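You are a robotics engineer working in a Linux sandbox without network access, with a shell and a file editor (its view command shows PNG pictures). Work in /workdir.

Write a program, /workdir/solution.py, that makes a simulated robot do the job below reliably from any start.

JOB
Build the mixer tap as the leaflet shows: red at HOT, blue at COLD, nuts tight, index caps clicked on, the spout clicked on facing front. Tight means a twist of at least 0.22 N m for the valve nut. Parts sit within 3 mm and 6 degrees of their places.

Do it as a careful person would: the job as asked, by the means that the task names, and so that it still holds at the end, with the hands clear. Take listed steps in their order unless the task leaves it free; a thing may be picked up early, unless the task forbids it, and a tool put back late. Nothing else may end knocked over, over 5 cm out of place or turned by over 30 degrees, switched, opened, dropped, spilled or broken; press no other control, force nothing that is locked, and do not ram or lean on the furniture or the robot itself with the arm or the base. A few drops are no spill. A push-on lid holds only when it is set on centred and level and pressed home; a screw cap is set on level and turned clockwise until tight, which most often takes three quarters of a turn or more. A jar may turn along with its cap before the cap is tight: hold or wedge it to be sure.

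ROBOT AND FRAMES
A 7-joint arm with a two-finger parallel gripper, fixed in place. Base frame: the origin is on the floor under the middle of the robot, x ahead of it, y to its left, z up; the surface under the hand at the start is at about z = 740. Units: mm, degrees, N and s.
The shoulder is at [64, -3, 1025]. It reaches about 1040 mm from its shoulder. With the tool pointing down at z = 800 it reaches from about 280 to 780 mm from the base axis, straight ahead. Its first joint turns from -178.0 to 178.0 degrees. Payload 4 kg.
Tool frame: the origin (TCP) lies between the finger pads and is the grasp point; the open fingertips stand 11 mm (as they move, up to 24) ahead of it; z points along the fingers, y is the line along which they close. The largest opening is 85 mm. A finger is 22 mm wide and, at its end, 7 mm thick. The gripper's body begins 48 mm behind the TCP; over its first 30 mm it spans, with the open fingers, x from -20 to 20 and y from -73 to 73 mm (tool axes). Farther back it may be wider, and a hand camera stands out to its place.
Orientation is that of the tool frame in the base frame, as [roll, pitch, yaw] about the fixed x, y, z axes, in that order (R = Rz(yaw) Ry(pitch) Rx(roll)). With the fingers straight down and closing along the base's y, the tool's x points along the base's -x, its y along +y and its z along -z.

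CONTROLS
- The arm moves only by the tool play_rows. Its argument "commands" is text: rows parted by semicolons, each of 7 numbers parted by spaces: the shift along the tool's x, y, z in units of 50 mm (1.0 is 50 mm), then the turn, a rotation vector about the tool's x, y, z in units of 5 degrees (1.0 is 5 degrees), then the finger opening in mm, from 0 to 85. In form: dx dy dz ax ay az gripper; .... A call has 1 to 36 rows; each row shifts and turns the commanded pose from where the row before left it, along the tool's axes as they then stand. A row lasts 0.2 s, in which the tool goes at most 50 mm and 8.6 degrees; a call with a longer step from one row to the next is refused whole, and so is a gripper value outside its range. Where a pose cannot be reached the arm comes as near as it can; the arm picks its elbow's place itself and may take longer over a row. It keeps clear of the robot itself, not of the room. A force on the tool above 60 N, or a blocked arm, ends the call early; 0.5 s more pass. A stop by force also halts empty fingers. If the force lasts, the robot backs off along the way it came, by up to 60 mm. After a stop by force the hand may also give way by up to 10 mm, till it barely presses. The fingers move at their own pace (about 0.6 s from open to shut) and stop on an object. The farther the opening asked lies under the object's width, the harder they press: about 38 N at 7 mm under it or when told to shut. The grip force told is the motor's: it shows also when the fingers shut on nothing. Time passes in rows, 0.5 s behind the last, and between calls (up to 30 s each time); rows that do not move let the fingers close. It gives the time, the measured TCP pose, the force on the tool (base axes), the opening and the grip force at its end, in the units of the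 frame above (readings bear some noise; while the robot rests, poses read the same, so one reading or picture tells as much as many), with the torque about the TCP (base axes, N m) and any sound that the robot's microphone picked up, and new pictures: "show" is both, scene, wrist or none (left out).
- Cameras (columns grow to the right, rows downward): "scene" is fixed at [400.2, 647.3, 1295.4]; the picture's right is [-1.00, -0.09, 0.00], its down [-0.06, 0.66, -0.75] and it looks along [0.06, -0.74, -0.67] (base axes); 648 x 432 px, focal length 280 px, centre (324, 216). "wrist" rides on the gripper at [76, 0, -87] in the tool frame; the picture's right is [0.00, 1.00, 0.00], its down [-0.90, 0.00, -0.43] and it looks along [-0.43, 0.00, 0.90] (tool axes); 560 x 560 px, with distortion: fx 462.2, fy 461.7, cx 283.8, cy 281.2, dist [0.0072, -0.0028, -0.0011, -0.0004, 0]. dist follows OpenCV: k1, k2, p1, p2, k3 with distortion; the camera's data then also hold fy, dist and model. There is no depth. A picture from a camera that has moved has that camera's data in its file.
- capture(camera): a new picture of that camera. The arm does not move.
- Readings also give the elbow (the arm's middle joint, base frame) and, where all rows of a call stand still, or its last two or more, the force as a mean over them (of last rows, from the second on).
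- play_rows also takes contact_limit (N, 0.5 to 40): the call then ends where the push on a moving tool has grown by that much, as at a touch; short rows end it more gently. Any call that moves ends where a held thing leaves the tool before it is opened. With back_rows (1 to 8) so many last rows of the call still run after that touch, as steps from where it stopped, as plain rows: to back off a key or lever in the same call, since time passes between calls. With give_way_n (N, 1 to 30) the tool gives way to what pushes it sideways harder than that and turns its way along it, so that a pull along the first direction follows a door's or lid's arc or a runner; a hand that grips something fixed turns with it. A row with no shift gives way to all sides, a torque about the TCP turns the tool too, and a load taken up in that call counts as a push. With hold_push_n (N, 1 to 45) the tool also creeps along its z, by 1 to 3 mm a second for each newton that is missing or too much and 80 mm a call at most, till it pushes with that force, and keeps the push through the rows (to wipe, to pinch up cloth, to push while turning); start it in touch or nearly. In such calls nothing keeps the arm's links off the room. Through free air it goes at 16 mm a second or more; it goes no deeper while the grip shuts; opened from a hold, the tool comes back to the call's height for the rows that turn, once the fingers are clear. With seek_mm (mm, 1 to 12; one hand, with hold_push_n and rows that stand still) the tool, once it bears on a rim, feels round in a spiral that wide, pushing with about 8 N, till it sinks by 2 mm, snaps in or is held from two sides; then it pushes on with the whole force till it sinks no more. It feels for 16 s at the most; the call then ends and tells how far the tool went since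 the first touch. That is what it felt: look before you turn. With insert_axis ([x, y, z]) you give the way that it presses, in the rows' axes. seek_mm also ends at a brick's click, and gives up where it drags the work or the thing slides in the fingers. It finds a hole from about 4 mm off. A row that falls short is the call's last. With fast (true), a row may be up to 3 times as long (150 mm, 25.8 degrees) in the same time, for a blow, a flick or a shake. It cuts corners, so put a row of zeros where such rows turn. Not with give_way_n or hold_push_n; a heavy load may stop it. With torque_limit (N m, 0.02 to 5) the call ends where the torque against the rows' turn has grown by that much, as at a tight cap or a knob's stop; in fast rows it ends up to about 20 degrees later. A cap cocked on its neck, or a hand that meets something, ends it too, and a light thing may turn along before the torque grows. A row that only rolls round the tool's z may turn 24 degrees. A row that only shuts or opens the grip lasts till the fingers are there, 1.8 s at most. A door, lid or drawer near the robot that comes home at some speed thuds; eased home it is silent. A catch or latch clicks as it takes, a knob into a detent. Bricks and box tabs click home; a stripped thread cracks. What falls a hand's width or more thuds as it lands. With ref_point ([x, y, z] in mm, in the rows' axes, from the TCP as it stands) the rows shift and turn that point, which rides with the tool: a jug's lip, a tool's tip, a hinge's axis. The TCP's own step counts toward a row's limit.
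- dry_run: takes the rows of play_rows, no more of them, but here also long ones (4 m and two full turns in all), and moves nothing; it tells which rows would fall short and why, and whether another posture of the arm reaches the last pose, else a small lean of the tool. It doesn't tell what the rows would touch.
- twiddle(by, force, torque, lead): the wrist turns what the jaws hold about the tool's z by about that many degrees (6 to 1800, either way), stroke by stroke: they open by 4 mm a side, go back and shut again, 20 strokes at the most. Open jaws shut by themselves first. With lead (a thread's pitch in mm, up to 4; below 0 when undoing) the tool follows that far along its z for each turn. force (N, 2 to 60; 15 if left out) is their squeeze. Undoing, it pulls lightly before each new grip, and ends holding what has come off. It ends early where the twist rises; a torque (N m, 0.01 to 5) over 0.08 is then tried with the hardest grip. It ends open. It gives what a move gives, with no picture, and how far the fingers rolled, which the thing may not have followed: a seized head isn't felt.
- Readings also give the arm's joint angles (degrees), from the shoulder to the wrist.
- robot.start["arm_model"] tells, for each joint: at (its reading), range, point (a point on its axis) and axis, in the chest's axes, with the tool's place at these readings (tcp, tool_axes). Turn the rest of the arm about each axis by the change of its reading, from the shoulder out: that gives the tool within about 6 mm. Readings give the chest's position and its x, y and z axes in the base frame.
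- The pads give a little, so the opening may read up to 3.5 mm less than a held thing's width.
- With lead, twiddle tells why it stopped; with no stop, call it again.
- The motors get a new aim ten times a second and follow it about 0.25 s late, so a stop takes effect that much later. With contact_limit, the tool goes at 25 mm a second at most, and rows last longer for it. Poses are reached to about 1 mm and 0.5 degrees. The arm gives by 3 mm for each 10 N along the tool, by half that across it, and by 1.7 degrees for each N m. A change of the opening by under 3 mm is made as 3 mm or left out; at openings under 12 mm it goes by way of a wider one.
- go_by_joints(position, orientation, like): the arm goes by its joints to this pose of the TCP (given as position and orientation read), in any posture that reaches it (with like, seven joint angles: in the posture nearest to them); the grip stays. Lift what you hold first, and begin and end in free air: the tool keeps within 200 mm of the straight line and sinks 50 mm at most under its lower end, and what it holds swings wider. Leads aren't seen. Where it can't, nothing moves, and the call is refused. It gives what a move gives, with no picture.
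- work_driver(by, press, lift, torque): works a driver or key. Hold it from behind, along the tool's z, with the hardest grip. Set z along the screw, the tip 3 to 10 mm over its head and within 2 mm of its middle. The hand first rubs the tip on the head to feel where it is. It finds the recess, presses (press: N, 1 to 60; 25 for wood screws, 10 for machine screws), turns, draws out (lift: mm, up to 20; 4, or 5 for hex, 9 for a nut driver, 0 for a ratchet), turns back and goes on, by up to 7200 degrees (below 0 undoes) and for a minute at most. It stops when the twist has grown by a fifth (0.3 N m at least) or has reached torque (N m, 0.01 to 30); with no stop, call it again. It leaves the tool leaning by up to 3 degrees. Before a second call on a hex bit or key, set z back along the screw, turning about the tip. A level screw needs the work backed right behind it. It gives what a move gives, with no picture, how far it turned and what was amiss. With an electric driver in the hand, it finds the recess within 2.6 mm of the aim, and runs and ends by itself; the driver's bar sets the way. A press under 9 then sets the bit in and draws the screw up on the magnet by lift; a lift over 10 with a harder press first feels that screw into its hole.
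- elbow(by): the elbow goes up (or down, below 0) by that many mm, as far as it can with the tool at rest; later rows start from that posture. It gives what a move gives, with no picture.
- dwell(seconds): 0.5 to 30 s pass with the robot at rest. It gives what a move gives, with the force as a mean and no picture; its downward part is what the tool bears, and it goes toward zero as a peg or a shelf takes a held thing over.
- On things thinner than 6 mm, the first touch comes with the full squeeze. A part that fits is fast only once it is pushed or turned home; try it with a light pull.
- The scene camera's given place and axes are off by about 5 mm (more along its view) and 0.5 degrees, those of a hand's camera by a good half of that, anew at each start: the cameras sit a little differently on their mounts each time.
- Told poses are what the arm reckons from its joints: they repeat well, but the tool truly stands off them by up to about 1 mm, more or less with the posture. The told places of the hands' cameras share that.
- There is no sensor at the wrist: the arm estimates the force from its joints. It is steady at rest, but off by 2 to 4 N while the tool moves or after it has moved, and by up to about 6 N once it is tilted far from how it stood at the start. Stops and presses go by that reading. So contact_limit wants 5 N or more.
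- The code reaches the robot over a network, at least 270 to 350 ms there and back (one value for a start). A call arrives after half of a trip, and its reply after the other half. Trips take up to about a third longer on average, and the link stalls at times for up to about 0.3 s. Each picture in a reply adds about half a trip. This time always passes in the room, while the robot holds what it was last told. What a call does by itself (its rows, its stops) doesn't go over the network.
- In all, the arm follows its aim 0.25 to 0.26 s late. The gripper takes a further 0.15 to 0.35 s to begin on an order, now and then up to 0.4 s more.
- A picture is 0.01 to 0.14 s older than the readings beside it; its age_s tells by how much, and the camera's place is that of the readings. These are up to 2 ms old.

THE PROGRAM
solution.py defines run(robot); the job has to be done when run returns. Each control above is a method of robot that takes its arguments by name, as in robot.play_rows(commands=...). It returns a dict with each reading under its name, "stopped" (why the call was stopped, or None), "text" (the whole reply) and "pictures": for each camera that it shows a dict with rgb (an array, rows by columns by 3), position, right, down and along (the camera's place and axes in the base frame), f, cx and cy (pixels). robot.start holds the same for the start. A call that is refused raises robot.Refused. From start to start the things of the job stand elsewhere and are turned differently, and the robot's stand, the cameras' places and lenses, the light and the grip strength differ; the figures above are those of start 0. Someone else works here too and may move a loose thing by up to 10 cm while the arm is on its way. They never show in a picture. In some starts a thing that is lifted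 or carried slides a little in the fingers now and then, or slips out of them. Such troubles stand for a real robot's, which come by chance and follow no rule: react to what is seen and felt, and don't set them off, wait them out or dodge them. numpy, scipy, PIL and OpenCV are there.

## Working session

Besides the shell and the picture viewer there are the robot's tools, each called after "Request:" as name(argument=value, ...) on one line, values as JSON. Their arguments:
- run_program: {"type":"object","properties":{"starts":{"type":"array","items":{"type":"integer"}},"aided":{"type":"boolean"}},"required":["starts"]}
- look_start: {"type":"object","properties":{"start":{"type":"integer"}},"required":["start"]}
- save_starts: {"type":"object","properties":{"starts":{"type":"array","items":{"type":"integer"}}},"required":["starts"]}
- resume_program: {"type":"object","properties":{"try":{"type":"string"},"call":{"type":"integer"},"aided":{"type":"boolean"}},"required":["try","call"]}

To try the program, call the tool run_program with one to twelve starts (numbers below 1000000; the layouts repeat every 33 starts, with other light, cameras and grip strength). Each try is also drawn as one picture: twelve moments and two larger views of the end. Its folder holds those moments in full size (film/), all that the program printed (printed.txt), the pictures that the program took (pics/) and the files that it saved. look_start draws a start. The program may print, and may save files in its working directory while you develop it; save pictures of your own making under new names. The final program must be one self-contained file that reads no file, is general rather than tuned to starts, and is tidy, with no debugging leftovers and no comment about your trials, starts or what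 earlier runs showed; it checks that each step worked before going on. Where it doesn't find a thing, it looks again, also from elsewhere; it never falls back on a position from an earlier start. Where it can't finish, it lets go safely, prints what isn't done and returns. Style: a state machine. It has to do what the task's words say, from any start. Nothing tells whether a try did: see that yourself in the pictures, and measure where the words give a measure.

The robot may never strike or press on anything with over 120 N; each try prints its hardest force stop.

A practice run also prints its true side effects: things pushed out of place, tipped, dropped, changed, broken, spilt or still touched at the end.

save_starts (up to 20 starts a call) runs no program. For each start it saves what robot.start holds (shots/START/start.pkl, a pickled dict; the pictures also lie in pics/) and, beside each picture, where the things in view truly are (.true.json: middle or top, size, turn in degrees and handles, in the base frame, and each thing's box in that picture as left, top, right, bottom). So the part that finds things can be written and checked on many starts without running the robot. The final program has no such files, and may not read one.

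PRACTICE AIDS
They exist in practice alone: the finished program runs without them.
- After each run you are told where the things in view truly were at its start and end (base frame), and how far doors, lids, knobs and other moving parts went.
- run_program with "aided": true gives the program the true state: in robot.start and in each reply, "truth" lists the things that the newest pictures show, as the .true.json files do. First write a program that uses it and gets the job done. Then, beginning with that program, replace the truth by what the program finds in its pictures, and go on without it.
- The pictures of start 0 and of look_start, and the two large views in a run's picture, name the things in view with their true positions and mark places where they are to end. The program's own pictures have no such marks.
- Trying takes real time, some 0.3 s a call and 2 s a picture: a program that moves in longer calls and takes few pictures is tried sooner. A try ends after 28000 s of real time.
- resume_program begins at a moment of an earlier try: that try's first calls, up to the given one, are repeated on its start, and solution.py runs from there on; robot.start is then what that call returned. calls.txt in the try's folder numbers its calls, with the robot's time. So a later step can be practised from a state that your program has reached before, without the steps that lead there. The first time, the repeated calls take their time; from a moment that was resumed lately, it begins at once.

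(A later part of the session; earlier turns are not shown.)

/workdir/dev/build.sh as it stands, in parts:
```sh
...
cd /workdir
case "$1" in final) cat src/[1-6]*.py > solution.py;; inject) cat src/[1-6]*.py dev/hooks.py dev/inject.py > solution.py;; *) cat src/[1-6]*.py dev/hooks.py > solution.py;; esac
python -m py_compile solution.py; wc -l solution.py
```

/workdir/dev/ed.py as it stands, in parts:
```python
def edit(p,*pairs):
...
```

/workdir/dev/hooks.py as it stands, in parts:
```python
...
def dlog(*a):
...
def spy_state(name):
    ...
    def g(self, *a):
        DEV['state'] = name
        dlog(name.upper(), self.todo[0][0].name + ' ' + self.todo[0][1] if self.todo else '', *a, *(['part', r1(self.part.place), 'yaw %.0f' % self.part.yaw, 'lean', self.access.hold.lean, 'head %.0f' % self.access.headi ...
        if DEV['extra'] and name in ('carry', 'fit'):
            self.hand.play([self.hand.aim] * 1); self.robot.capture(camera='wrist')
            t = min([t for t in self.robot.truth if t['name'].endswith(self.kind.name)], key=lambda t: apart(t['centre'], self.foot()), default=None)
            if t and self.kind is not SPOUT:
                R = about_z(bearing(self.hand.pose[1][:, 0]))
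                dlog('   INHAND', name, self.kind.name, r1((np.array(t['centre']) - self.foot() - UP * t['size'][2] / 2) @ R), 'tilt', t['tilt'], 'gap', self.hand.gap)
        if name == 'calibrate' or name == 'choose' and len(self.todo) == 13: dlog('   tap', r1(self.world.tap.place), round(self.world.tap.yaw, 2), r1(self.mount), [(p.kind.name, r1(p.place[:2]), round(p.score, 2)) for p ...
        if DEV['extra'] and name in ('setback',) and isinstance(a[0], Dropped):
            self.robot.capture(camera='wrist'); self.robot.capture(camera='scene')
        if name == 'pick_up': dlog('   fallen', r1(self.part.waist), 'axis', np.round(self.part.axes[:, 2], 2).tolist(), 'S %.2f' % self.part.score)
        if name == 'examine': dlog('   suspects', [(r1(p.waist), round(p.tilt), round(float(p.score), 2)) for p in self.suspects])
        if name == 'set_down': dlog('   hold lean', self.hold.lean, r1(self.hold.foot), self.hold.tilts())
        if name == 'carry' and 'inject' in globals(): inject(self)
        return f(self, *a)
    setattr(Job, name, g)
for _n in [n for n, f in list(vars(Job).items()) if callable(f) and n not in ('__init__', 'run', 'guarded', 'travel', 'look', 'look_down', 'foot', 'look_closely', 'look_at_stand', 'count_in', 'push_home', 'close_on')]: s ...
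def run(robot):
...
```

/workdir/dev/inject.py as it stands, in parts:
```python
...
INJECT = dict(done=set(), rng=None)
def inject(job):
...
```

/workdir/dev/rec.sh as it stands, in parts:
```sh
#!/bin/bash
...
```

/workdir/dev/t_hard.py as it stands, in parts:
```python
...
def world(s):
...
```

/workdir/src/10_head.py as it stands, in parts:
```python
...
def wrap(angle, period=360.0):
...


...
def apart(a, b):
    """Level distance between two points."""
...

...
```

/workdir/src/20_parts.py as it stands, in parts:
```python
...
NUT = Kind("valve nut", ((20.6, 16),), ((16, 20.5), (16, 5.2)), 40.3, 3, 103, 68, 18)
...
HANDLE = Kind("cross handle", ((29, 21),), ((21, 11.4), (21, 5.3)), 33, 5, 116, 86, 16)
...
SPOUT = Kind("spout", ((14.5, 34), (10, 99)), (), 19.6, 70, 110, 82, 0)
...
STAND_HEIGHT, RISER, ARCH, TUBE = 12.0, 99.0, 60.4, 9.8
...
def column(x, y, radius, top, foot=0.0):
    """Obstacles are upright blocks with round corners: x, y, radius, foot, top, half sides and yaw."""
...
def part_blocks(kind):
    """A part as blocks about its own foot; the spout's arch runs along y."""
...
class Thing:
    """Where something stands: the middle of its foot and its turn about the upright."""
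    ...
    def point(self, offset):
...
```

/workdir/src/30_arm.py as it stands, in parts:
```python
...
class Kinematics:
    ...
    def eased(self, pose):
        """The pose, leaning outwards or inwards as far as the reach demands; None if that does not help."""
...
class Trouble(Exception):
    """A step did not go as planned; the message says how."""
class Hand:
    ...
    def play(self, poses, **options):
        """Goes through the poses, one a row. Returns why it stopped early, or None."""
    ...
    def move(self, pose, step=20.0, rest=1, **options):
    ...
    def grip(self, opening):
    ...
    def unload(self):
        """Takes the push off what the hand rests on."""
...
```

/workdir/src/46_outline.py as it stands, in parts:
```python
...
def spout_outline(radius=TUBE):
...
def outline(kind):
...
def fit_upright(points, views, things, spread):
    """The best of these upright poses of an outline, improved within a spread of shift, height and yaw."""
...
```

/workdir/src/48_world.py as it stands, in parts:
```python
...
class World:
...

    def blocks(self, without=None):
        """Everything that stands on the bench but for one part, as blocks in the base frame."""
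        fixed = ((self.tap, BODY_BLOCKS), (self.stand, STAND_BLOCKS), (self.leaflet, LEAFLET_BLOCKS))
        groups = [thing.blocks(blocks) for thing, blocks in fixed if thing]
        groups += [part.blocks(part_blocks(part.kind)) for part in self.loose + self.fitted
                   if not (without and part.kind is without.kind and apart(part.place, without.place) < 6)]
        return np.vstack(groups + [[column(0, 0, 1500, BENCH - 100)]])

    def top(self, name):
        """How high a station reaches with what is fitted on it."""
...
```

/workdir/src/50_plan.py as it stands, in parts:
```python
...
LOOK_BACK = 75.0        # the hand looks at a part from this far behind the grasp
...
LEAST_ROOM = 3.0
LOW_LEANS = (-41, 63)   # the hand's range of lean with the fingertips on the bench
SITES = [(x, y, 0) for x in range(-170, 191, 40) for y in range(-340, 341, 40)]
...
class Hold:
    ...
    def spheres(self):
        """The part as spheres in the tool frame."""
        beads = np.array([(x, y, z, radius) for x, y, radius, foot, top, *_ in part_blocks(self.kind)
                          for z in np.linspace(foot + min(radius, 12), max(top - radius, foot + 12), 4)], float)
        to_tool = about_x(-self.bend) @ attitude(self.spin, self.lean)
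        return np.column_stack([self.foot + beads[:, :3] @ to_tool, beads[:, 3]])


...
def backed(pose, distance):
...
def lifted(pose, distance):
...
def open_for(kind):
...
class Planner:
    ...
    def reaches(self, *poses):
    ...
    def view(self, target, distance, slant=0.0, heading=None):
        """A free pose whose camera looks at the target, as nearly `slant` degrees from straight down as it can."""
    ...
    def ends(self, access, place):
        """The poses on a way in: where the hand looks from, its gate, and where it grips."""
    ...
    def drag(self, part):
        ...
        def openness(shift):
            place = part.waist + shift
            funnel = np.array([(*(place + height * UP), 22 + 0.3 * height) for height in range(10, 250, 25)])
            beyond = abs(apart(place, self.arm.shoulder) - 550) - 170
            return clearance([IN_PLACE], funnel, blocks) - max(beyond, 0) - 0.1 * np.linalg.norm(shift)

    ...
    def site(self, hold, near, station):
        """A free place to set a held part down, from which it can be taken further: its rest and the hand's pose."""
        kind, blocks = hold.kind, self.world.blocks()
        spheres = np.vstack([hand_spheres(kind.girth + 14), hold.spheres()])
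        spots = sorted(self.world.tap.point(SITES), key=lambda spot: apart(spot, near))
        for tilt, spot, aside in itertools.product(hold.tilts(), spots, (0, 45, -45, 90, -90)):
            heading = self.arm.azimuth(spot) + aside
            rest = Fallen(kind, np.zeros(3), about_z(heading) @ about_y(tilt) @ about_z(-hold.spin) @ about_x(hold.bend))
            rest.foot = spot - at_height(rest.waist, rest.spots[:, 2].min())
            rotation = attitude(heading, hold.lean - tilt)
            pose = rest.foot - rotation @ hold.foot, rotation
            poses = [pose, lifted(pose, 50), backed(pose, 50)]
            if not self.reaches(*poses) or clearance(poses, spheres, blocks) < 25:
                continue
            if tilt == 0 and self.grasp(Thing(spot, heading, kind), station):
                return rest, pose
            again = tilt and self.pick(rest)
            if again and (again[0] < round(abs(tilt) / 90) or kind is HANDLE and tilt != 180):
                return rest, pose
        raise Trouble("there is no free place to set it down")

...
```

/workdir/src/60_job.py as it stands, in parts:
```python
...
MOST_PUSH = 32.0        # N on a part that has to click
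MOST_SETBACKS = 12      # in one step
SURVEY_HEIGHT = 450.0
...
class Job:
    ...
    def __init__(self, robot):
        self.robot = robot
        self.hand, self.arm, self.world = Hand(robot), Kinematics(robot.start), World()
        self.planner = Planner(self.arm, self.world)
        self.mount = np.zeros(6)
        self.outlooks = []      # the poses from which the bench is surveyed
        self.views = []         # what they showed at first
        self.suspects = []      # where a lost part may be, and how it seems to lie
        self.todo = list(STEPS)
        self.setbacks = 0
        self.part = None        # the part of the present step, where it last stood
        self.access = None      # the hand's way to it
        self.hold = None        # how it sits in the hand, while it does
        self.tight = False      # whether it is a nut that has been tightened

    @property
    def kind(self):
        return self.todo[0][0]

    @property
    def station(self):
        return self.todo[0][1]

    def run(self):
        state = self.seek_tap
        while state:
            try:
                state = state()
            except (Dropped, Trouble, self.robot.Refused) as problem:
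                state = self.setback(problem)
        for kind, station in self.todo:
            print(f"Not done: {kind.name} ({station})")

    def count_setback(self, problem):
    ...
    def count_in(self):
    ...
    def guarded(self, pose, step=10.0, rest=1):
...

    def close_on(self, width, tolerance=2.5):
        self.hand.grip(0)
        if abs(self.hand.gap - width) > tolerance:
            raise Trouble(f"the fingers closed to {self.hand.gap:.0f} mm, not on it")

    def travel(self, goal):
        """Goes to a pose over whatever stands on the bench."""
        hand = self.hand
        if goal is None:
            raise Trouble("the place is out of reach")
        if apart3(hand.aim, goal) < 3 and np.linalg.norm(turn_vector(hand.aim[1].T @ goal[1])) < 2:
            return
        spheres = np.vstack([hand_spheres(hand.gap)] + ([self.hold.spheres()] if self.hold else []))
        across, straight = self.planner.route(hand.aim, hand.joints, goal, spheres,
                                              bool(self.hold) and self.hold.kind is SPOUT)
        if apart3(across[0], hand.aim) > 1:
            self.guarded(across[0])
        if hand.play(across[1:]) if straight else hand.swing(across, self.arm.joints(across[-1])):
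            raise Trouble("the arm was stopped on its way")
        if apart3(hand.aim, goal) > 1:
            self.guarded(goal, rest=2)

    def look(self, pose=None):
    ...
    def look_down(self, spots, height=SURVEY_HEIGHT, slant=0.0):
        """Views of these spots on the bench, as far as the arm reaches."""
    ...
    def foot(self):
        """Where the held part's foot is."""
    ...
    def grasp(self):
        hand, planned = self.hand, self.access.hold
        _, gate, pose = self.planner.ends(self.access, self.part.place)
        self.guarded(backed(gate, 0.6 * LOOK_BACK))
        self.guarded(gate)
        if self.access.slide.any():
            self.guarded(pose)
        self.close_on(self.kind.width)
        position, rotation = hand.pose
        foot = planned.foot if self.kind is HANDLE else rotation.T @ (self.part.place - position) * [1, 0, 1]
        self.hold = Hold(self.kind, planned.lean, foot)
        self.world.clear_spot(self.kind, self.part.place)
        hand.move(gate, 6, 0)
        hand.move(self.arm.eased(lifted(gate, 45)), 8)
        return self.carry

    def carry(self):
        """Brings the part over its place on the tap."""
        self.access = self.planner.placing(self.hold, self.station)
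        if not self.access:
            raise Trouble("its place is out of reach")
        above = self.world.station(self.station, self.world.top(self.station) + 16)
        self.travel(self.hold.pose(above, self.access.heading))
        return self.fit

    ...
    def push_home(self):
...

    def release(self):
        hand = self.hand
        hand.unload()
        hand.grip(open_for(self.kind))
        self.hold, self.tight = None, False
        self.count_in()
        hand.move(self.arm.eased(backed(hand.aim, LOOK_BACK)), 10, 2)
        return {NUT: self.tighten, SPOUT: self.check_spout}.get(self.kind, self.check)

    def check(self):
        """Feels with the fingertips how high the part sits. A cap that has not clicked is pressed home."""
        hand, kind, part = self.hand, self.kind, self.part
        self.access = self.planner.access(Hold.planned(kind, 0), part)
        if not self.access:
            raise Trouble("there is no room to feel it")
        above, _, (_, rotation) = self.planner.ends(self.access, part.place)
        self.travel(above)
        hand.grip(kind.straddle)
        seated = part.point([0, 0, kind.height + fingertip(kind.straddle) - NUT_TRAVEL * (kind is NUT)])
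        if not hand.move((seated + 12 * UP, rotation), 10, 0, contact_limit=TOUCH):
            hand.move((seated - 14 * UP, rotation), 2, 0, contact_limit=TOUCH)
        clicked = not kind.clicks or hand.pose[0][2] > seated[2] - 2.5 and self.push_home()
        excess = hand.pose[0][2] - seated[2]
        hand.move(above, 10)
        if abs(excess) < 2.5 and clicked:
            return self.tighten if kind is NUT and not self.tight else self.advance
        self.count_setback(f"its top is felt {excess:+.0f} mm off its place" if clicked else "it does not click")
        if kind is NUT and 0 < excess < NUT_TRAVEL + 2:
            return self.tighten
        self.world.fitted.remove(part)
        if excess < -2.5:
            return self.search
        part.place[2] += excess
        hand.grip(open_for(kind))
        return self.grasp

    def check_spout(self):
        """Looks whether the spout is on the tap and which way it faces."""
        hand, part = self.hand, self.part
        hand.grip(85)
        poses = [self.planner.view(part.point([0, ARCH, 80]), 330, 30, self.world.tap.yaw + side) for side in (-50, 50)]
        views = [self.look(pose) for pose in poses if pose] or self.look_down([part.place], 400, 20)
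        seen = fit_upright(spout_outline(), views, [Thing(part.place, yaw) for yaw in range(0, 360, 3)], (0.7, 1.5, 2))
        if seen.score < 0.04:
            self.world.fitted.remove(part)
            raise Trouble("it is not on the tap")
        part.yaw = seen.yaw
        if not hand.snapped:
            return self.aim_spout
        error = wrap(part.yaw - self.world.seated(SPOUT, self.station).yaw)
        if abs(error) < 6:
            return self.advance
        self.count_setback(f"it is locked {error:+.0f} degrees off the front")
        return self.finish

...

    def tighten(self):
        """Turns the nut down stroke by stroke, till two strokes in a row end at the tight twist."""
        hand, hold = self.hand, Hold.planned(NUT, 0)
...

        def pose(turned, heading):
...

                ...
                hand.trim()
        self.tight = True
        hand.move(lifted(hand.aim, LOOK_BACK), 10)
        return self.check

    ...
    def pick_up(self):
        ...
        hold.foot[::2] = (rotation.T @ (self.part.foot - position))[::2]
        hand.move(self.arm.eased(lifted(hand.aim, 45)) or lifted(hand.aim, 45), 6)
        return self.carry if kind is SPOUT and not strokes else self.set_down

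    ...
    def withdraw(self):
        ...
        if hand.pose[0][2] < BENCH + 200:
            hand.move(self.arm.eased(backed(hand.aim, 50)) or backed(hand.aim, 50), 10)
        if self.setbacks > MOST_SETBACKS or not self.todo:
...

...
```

```bash
cd /workdir; python - <<'E'
exec(open('/workdir/dev/ed.py').read())
edit('src/20_parts.py',
("""    @property
    def clicks(self):""",'''    @property
    def slack(self):
        """How far it can slide down in the fingers and still be held."""
        return min(self.height - self.tips - 5, 28)

    @property
    def clicks(self):'''))
edit('src/48_world.py',
("    def blocks(self, without=None):",'''    def twist(self, part):
        """How far a fitted handle or spout is turned from the way it is to stand."""
        return wrap(part.yaw - self.tap.yaw - 90, 90 if part.kind is HANDLE else 360)

    def blocks(self, without=None):'''))
edit('src/50_plan.py',
('''        """The part as spheres in the tool frame."""
        beads = np.array([(x, y, z, radius) for x, y, radius, foot, top, *_ in part_blocks(self.kind)
''','''        """The part as spheres in the tool frame, also where it would hang if it slid."""
        blocks = part_blocks(self.kind) + [column(0, 0, self.kind.shape[0][0], 0, -self.kind.slack)]
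        beads = np.array([(x, y, z, radius) for x, y, radius, foot, top, *_ in blocks
'''),
("        spots = sorted(self.world.tap.point(SITES), key=lambda spot: apart(spot, near))",
"""        spots = sorted(self.world.tap.point(SITES),
                       key=lambda spot: apart(spot, near) + 1.5 * abs(apart(spot, self.arm.shoulder) - HANDY))"""),
("- 550) - 170","- HANDY) - 200"),
("LOW_LEANS = ","HANDY = 500.0           # distance from the shoulder at which the hand can lean every way\nLOW_LEANS = "))
edit('src/60_job.py',
("        self.tight = False      # whether it is a nut that has been tightened","        self.turned = False     # whether it has been tightened or aimed since it was fitted"),
("self.hold, self.tight = None, False","self.hold, self.turned = None, False"),
("        self.tight = True\n","        self.turned = True\n"),
("        if goal is None:\n","        if goal is None or not self.planner.reaches(goal):\n"),
("    def close_on(",'''    def retreat(self, pose, step=10.0):
        self.hand.move(self.arm.eased(pose) or pose, step, 2)

    def close_on('''),
("        hand.move(self.arm.eased(lifted(gate, 45)), 8)","        self.retreat(lifted(gate, 45), 8)"),
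("        hand.move(self.arm.eased(backed(hand.aim, LOOK_BACK)), 10, 2)\n","        self.retreat(backed(hand.aim, LOOK_BACK))\n"),
("        hand.move(self.arm.eased(lifted(hand.aim, 45)) or lifted(hand.aim, 45), 6)","        self.retreat(lifted(hand.aim, 45), 6)"),
("            hand.move(self.arm.eased(backed(hand.aim, 50)) or backed(hand.aim, 50), 10)","            self.retreat(backed(hand.aim, 50))"),
("self.world.top(self.station) + 16)","self.world.top(self.station) + max(16, self.kind.slack + 8))"),
("""            return self.tighten if kind is NUT and not self.tight else self.advance
""","""            return self.tighten if kind is NUT and not self.turned else self.check_turn if kind is HANDLE else self.advance
"""),
("""        if kind is NUT and 0 < excess""","""        if self.setbacks > MOST_SETBACKS:
            return self.finish
        if kind is NUT and 0 < excess"""),
(("    def check_spout(self):","    def tighten"),
'''    def check_handle(self):
        """Looks whether the handle's arms stand square to the plate."""
        part = self.part
        self.hand.grip(open_for(HANDLE))
        part.yaw = fit_upright(outline(HANDLE), [self.look()], [Thing(part.place, yaw) for yaw in range(0, 90, 2)],
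                               (0.5, 0.3, 1.5)).yaw
        twist = self.world.twist(part)
        if abs(twist) < (MOST_TWIST if self.turned else MOST_TWIST / 2):
            return self.advance
        if self.turned:
            self.turned = False
            raise Trouble(f"it stands {twist:+.0f} degrees askew")
        return self.aim

    def check_spout(self):
        """Looks whether the spout is on the tap and which way it faces."""
        hand, part = self.hand, self.part
        hand.grip(85)
        poses = [self.planner.view(part.point([0, ARCH, 80]), 330, 30, self.world.tap.yaw + side) for side in (-50, 50)]
        views = [self.look(pose) for pose in poses if pose] or self.look_down([part.place], 400, 20)
        seen = fit_upright(spout_outline(), views, [Thing(part.place, yaw) for yaw in range(0, 360, 3)], (0.7, 1.5, 2))
        if seen.score < 0.04:
            self.world.fitted.remove(part)
            raise Trouble("it is not on the tap")
        part.yaw = seen.yaw
        if not hand.snapped:
            return self.aim
        if abs(self.world.twist(part)) < MOST_TWIST:
            return self.advance
        self.count_setback(f"it is locked {self.world.twist(part):+.0f} degrees off the front")
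        return self.finish

    def aim(self):
        """Turns a handle square, or the loose spout to the front, where it is pushed down till it clicks."""
        hand, kind, part = self.hand, self.kind, self.part
        access = self.planner.grasp(part, self.station)
        if not access:
            raise Trouble("there is no room to turn it")
        above, _, pose = self.planner.ends(access, part.place)
        hand.grip(open_for(kind))
        self.travel(above)
        self.guarded(pose)
        self.close_on(kind.width)
        twist = self.world.twist(part)
        hand.play([access.hold.pose(part.place, access.heading - share * twist)
                   for share in np.linspace(0, 1, 4 + int(abs(twist) / 3))], torque_limit=MOST_TORQUE)
        part.yaw -= twist
        if kind is SPOUT and not self.push_home():
            raise Trouble("it does not click")
        self.turned = True
        self.let_off()
        return self.check_spout if kind is SPOUT else self.check

'''),
("self.check_turn if","self.check_handle if"),
(("    def release(self):","        return {NUT"),'''    def let_off(self):
        """Opens the hand on a part that has come to rest, and backs it off."""
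        self.hand.unload()
        self.hand.grip(open_for(self.kind))
        self.hold = None
        self.retreat(backed(self.hand.aim, LOOK_BACK))

    def release(self):
        self.let_off()
        self.count_in()
        self.turned = False
'''),
("MOST_SETBACKS = 12 ","MOST_TORQUE = 1.0       # N m on a part that is being aimed\nMOST_TWIST = 6.0        # degrees by which a handle or the spout may stand askew\nMOST_SETBACKS = 12 "),
("except (Dropped, Trouble, self.robot.Refused) as problem:","except (Dropped, Trouble, ValueError, ArithmeticError, self.robot.Refused) as problem:"))
edit('dev/hooks.py',("'close_on')]","'close_on', 'retreat', 'let_off')]"),
("        if name == 'pick_up':","        if name == 'setback' and not isinstance(a[0], (Dropped, Trouble)): dlog('Traceback', repr(a[0]), traceback.format_exception(a[0])[-3:])\n        if name in ('aim', 'advance') and self.kind in (HANDLE, SPOUT): dlog('   twist %.1f' % self.world.twist(self.part))\n        if name == 'pick_up':"),
("        if name == 'carry' and 'inject' in globals(): inject(self)\n","        if name == 'carry' and 'inject' in globals(): inject(self)\n        if name == 'fit' and 'inject' in globals(): inject_fit(self)\n"))
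open('dev/inject.py','a').write('''
def inject_fit(job):
    if job.kind in (HANDLE, SPOUT) and INJECT['rng'].random() < 0.6:
        a = INJECT['rng'].uniform(-12, 12); job.access.heading += a; dlog('INJECT twist', round(a, 1))
        job.hand.move(job.hold.pose(job.foot(), job.access.heading), 5)
''')
E
grep -n "def release" -A8 src/60_job.py; dev/build.sh inject; awk 'length>120{print FILENAME": "FNR}' src/*.py
```

```text
282:    def release(self):
283-        self.let_off()
284-        self.count_in()
285-        self.turned = False
286-        return {NUT: self.tighten, SPOUT: self.check_spout}.get(self.kind, self.check)
287-
288-    def check(self):
289-        """Feels with the fingertips how high the part sits. A cap that has not clicked is pressed home."""
290-        hand, kind, part = self.hand, self.kind, self.part
2044 solution.py
src/46_outline.py: 117
src/50_plan.py: 240
src/50_plan.py: 284
src/60_job.py: 304
src/60_job.py: 419
src/60_job.py: 438
```

Request:
run_program(starts=[120,121,122,123,124,125], aided=true)

```text
start 120: the program ran to its end; ended at 3274 s after 1268 calls; force stops 0; side effects: none; picture: runs/030_start120/film.png
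truly, at the start (base frame, mm): red valve middle [728.0, 300.0, 771.0], turned 165.0 degrees; valve shroud middle [705.0, 226.0, 753.0], turned 118.0 degrees; cross handle middle [449.0, 105.0, 750.0], turned -62.0 degrees; blue valve middle [424.0, -133.0, 771.0], turned 35.0 degrees; valve shroud middle [813.0, 5.0, 753.0], turned 154.0 degrees; cross handle middle [548.0, -304.0, 750.0], turned 3.0 degrees; bearing ring middle [632.0, 309.0, 744.0], turned -170.0 degrees; spout collar middle [698.0, -295.0, 747.0], turned 44.0 degrees; valve nut middle [490.0, 240.0, 748.0], turned -98.0 degrees; red index cap middle [515.0, 345.0, 747.0], turned -96.0 degrees; valve nut middle [605.0, -128.0, 748.0], turned -106.0 degrees; blue index cap middle [546.0, -206.0, 747.0], turned -97.0 degrees; swan neck spout middle [725.0, 4.0, 838.0], turned -180.0 degrees
truly, at the end (base frame, mm): valve shroud middle [601.0, 159.0, 813.0], turned 59.0 degrees; cross handle middle [601.0, -20.0, 836.0], turned -93.0 degrees; valve shroud middle [599.0, -21.0, 813.0], turned 158.0 degrees; cross handle middle [601.0, 160.0, 836.0], turned 90.0 degrees; spout collar middle [600.0, 69.0, 815.0], turned 122.0 degrees; red index cap middle [600.0, 159.0, 855.0], turned 126.0 degrees; blue index cap middle [600.0, -20.0, 855.0], turned -76.0 degrees; swan neck spout middle [538.0, 60.0, 907.0], turned -82.0 degrees
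Not done: spout (middle) 1 calls 1254 sim 3274.0 real 2218

start 121: the program ran to its end; ended at 2718 s after 1109 calls; force stops 0; side effects: none; picture: runs/030_start121/film.png
truly, at the start (base frame, mm): red valve middle [434.0, 25.0, 771.0], turned -114.0 degrees; valve shroud middle [701.0, 226.0, 753.0], turned 115.0 degrees; cross handle middle [719.0, 89.0, 750.0], turned -161.0 degrees; blue valve middle [555.0, -335.0, 771.0], turned -133.0 degrees; valve shroud middle [705.0, -257.0, 753.0], turned 129.0 degrees; cross handle middle [474.0, -123.0, 750.0], turned -148.0 degrees; bearing ring middle [688.0, 321.0, 744.0], turned 175.0 degrees; spout collar middle [817.0, -142.0, 747.0], turned -118.0 degrees; valve nut middle [579.0, 225.0, 748.0], turned -98.0 degrees; red index cap middle [522.0, 248.0, 747.0], turned -97.0 degrees; valve nut middle [601.0, -173.0, 748.0], turned -94.0 degrees; blue index cap middle [448.0, -247.0, 747.0], turned -106.0 degrees; swan neck spout middle [725.0, -46.0, 838.0], turned 180.0 degrees
truly, at the end (base frame, mm): valve shroud middle [600.0, 109.0, 813.0], turned 126.0 degrees; cross handle middle [600.0, 109.0, 836.0], turned -90.0 degrees; valve shroud middle [600.0, -69.0, 813.0], turned 134.0 degrees; cross handle middle [601.0, -70.0, 836.0], turned -180.0 degrees; spout collar middle [600.0, 20.0, 815.0], turned 145.0 degrees; red index cap middle [600.0, 110.0, 855.0], turned -114.0 degrees; blue index cap middle [600.0, -70.0, 855.0], turned 0.0 degrees; swan neck spout middle [541.0, 20.0, 908.0], turned -90.0 degrees
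calls 1106 sim 2717.9 real 1837 0 calls 1106 sim 2717.9 real 1837

start 122: the program ran to its end; ended at 1782 s after 754 calls; force stops 11, the hardest at 60 N; side effects: none; picture: runs/030_start122/film.png
truly, at the start (base frame, mm): red valve middle [479.0, 12.0, 771.0], turned -65.0 degrees; valve shroud middle [470.0, 285.0, 753.0], turned -17.0 degrees; cross handle middle [697.0, 224.0, 750.0], turned -20.0 degrees; blue valve middle [712.0, -234.0, 771.0], turned 74.0 degrees; valve shroud middle [831.0, -30.0, 753.0], turned -86.0 degrees; cross handle middle [842.0, -159.0, 750.0], turned -68.0 degrees; bearing ring middle [489.0, 152.0, 744.0], turned 155.0 degrees; spout collar middle [618.0, -242.0, 747.0], turned 56.0 degrees; valve nut middle [644.0, 305.0, 748.0], turned -64.0 degrees; red index cap middle [579.0, 363.0, 747.0], turned -117.0 degrees; valve nut middle [489.0, -130.0, 748.0], turned -38.0 degrees; blue index cap middle [439.0, -62.0, 747.0], turned -127.0 degrees; swan neck spout middle [725.0, 4.0, 838.0], turned 180.0 degrees
truly, at the end (base frame, mm): red valve middle [600.0, 160.0, 825.0], turned -55.0 degrees; valve shroud middle [470.0, 285.0, 753.0], turned -17.0 degrees; cross handle middle [697.0, 223.0, 750.0], turned -20.0 degrees; blue valve middle [600.0, -20.0, 825.0], turned 85.0 degrees; valve shroud middle [831.0, -30.0, 753.0], turned -86.0 degrees; cross handle middle [842.0, -159.0, 750.0], turned -68.0 degrees; bearing ring middle [489.0, 152.0, 744.0], turned 155.0 degrees; spout collar middle [618.0, -242.0, 747.0], turned 56.0 degrees; valve nut middle [549.0, 293.0, 761.0], turned 121.0 degrees; valve nut middle [489.0, -130.0, 748.0], turned -38.0 degrees; blue index cap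 middle [439.0, -62.0, 747.0], turned -127.0 degrees; swan neck spout middle [725.0, 4.0, 838.0], turned 180.0 degrees
Not done: valve nut (hot) 11 calls 754 sim 1781.8 real 1257

start 123: the program ran to its end; ended at 1813 s after 708 calls; force stops 0; side effects: none; picture: runs/030_start123/film.png
truly, at the start (base frame, mm): red valve middle [573.0, 348.0, 771.0], turned -73.0 degrees; valve shroud middle [442.0, 249.0, 753.0], turned -122.0 degrees; cross handle middle [676.0, 164.0, 750.0], turned -2.0 degrees; blue valve middle [741.0, 23.0, 771.0], turned 87.0 degrees; valve shroud middle [767.0, -308.0, 753.0], turned -129.0 degrees; cross handle middle [543.0, -422.0, 750.0], turned 56.0 degrees; bearing ring middle [677.0, 84.0, 744.0], turned -19.0 degrees; spout collar middle [647.0, -336.0, 747.0], turned -109.0 degrees; valve nut middle [599.0, 173.0, 748.0], turned -84.0 degrees; red index cap middle [423.0, 160.0, 747.0], turned -95.0 degrees; valve nut middle [511.0, -210.0, 748.0], turned 76.0 degrees; swan neck spout middle [725.0, -96.0, 838.0], turned 180.0 degrees; leaflet middle [845.0, 273.0, 873.0], turned -87.0 degrees
truly, at the end (base frame, mm): valve shroud middle [601.0, 59.0, 813.0], turned -123.0 degrees; cross handle middle [601.0, 59.0, 836.0], turned 0.0 degrees; valve shroud middle [600.0, -120.0, 813.0], turned -137.0 degrees; cross handle middle [601.0, -120.0, 836.0], turned 90.0 degrees; spout collar middle [600.0, -30.0, 815.0], turned -132.0 degrees; red index cap middle [601.0, 60.0, 855.0], turned -112.0 degrees; blue index cap middle [600.0, -120.0, 855.0], turned 91.0 degrees; swan neck spout middle [541.0, -30.0, 908.0], turned -90.0 degrees
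calls 704 sim 1812.7 real 1147 0 calls 704 sim 1812.7 real 1147

start 124: the program ran to its end; ended at 2979 s after 1192 calls; force stops 0; side effects: none; picture: runs/030_start124/film.png
truly, at the start (base frame, mm): red valve middle [669.0, 306.0, 771.0], turned -88.0 degrees; valve shroud middle [508.0, 326.0, 753.0], turned 118.0 degrees; cross handle middle [613.0, 372.0, 750.0], turned 73.0 degrees; blue valve middle [494.0, -197.0, 771.0], turned 0.0 degrees; valve shroud middle [796.0, -286.0, 753.0], turned 76.0 degrees; cross handle middle [589.0, -325.0, 750.0], turned 119.0 degrees; bearing ring middle [753.0, 84.0, 744.0], turned -113.0 degrees; spout collar middle [910.0, -93.0, 747.0], turned -61.0 degrees; valve nut middle [689.0, 222.0, 748.0], turned -103.0 degrees; red index cap middle [496.0, 197.0, 747.0], turned -125.0 degrees; valve nut middle [714.0, -206.0, 748.0], turned 9.0 degrees; blue index cap middle [524.0, -111.0, 747.0], turned 97.0 degrees; swan neck spout middle [775.0, -46.0, 838.0], turned 180.0 degrees
truly, at the end (base frame, mm): valve shroud middle [651.0, 110.0, 813.0], turned 112.0 degrees; cross handle middle [650.0, 109.0, 836.0], turned 90.0 degrees; valve shroud middle [651.0, -70.0, 813.0], turned 121.0 degrees; cross handle middle [650.0, -71.0, 836.0], turned 90.0 degrees; spout collar middle [650.0, 19.0, 815.0], turned -12.0 degrees; red index cap middle [650.0, 110.0, 855.0], turned -139.0 degrees; blue index cap middle [651.0, -71.0, 856.0], turned 58.0 degrees; swan neck spout middle [591.0, 20.0, 908.0], turned -90.0 degrees
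calls 1190 sim 2978.4 real 2041 0 calls 1190 sim 2978.4 real 2041

start 125: the program ran to its end; ended at 1999 s after 776 calls; force stops 0; side effects: none; picture: runs/030_start125/film.png
truly, at the start (base frame, mm): red valve middle [701.0, 115.0, 771.0], turned -176.0 degrees; valve shroud middle [354.0, 83.0, 753.0], turned 170.0 degrees; cross handle middle [648.0, 298.0, 750.0], turned -173.0 degrees; blue valve middle [493.0, -349.0, 771.0], turned -102.0 degrees; valve shroud middle [487.0, -92.0, 753.0], turned -131.0 degrees; cross handle middle [571.0, -450.0, 750.0], turned -55.0 degrees; bearing ring middle [766.0, 6.0, 744.0], turned -97.0 degrees; spout collar middle [809.0, -286.0, 747.0], turned -50.0 degrees; valve nut middle [499.0, 144.0, 748.0], turned 172.0 degrees; red index cap middle [503.0, 70.0, 747.0], turned 177.0 degrees; valve nut middle [679.0, -289.0, 748.0], turned -81.0 degrees; blue index cap middle [595.0, -323.0, 747.0], turned 81.0 degrees; swan neck spout middle [725.0, -146.0, 838.0], turned 180.0 degrees
truly, at the end (base frame, mm): valve shroud middle [601.0, 9.0, 813.0], turned -179.0 degrees; cross handle middle [601.0, 9.0, 836.0], turned 179.0 degrees; valve shroud middle [599.0, -171.0, 813.0], turned -152.0 degrees; cross handle middle [600.0, -171.0, 836.0], turned -94.0 degrees; spout collar middle [600.0, -80.0, 815.0], turned -90.0 degrees; red index cap middle [600.0, 9.0, 855.0], turned 168.0 degrees; blue index cap middle [600.0, -171.0, 855.0], turned 95.0 degrees; swan neck spout middle [541.0, -80.0, 908.0], turned -90.0 degrees
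calls 775 sim 1998.5 real 1288 0 calls 775 sim 1998.5 real 1288
```

```bash
cd /workdir; dev/rec.sh 030_start122 50 nut | cut -c1-140; grep -n -m1 -B22 -A3 -E "force on the tool (passed|above|went|rose)|60 N|blocked" runs/030_start122/log.txt | grep -v "TRUE [^v]" | cut -c1-260
```

```text
== 030_start122
INJECT nut [623.6, 258.8, 869.0]
   T nut [661.0, 237.0, 760.0] yaw 80.0 tilt 90 [737.0, 783.0]
 SB nut it was let go
     11  SB nut the arm was stopped on its way
   fallen [660.9, 236.8, 760.6] axis [0.99, -0.16, -0.03] S 0.12
   hold lean 108 [-7.8, -0.0, 10.7] [90]
180-   #137 capture 42
181-   #138 go_b t296  aim [545.2, 50.3, 1036.8] at [545.1, 50.4, 1036.6] [179.9, -49.4, 6.0] F [1.6, 1.5, -0.9] T [-0.32, 0.18, -0.33] g 85.2 q3 -4 
182-   #139 capture 43
183-   #140 go_b t298  aim [549.4, -129.8, 1036.8] at [550.1, -130.2, 1036.6] [-179.7, -49.3, -15.0] F [3.2, 1.0, 0.6] T [0.1, 0.56, -0.38] g 85.2 q3 -5 
184-   #141 capture 44
185-   #142 go_b t301  aim [419.5, -131.6, 1059.2] at [419.2, -132.1, 1059.5] [179.9, -40.6, -19.9] F [3.0, -0.9, 0.6] T [0.24, 0.34, -0.3] g 85.2 q3 -1 
186-   #143 capture 45
187-   #144 go_b t304  aim [414.0, 51.0, 1059.2] at [414.0, 50.8, 1058.9] [179.8, -40.3, 8.0] F [3.4, -2.0, -0.2] T [0.21, 0.44, 0.02] g 85.2 q3 -1 
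188-   #145 capture 46
189-   #146 go_b t306  aim [418.7, 234.3, 1052.5] at [419.0, 233.9, 1052.3] [179.6, -43.1, 33.1] F [4.3, -0.5, 0.3] T [-0.05, 0.72, 0.11] g 85.2 q3 -3 
190-   #147 capture 47
191-EXAMINE valve nut hot
192-   suspects [([661.5, 236.7, 760.3], 90, 0.11), ([489.4, -130.8, 748.0], 0, 0.0)]
193-   #148 play t322  aim [418.7, 234.3, 1052.5] at [418.8, 233.7, 1052.4] [179.7, -43.2, 33.1] F [3.9, -0.1, 0.5] T [-0.09, 0.71, 0.05] g 85.2 q3 -3 
194-   #149 go_b t330  aim [631.7, 314.3, 888.0] at [631.8, 314.5, 887.9] [-179.9, -46.3, -69.5] F [1.1, 0.9, 2.9] T [0.19, 0.24, -0.3] g 85.2 q3 3 
195-   #150 capture 48
196-   #151 play t334 {'contact_limit': 14.0} aim [631.7, 314.3, 888.0] at [631.7, 314.3, 945.5] [-177.1, -46.2, -71.4] F [1.7, 1.0, 0.3] T [-0.23, 0.01, -0.39] g 85.2 q3 -0 
197-   #152 go_b t339  aim [566.4, 252.8, 945.0] at [566.0, 253.2, 945.0] [179.9, -52.6, -9.5] F [3.2, -0.4, 1.2] T [0.16, 0.32, -0.3] g 85.2 q3 -1 
198-   #153 play t343 {'contact_limit': 14.0} aim [566.4, 252.8, 945.0] at [566.3, 253.0, 878.2] [179.8, -52.6, -9.5] F [1.9, -1.1, 2.4] T [0.2, 0.34, -0.05] g 85.2 q3 -1 
199-   #154 capture 49
200-   #155 play t345 {'contact_limit': 14.0} aim [566.4, 252.8, 878.7] at [566.5, 253.0, 884.8] [179.9, -52.6, -9.5] F [1.5, 0.3, 0.1] T [0.03, 0.2, -0.27] g 85.2 q3 -1 
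201-   #156 go_b t352  aim [658.4, 278.9, 840.9] at [658.5, 278.8, 841.0] [-177.9, -35.9, 34.6] F [1.5, -1.9, -0.5] T [0.3, 0.47, 0.16] g 85.2 q3 -24 
202:   #157 go_b t357  aim [647.9, 162.2, 892.2] at [641.2, 166.5, 811.9] [-177.6, -16.1, 52.2] F [5.1, 2.3, 1.5] T [0.13, 0.54, -0.07] g 85.2 q3 -6 stops so far: 1, the hardest at 60 N | stopped: the force on the tool passed its limit at 60 N (the readings ar
203-SETBACK valve nut hot the arm was stopped on its way
204-COUNT_SETBACK valve nut hot the arm was stopped on its way
205-WITHDRAW valve nut hot
```

```bash
cd /workdir; dev/rec.sh 030_start120 40 "spout middle" | cut -c1-140; grep -hE "INJECT twist|   twist|askew|Traceback" runs/030*/log.txt | tr '\n' ' ' | cut -c1-1200
```

```text
== 030_start120
INJECT spout [717.1, -49.4, 833.9]
 SB spout it was let go
   fallen [699.2, 33.2, 770.2] axis [0.73, -0.69, 0.0] S 0.17
 SB spout it slipped out of the fingers
   fallen [699.9, 35.0, 769.6] axis [0.68, -0.73, 0.03] S 0.18
   hold lean 120 [-2.4, -176.3, 13.4] [90]
   fallen [469.7, 254.0, 751.4] axis [1.0, 0.01, -0.03] S 0.19
FIT spout
INJECT twist 7.8
     11  SB spout there is no clear way for the hand
   twist -0.3 INJECT twist -2.7    twist -2.7 INJECT twist 7.8    twist -0.4 INJECT twist 6.5    twist 6.6    twist 0.6    twist -2.7    twist 0.2 INJECT twist -8.8    twist -9.2    twist -0.6    twist -0.0    twist -0.4    twist 0.5    twist -0.5 INJECT twist 7.3    twist 7.0    twist 0.4    twist -7.2    twist -0.0 INJECT twist -0.7    twist -0.8 INJECT twist -3.8    twist -3.0    twist 1.1    twist 0.1 
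```

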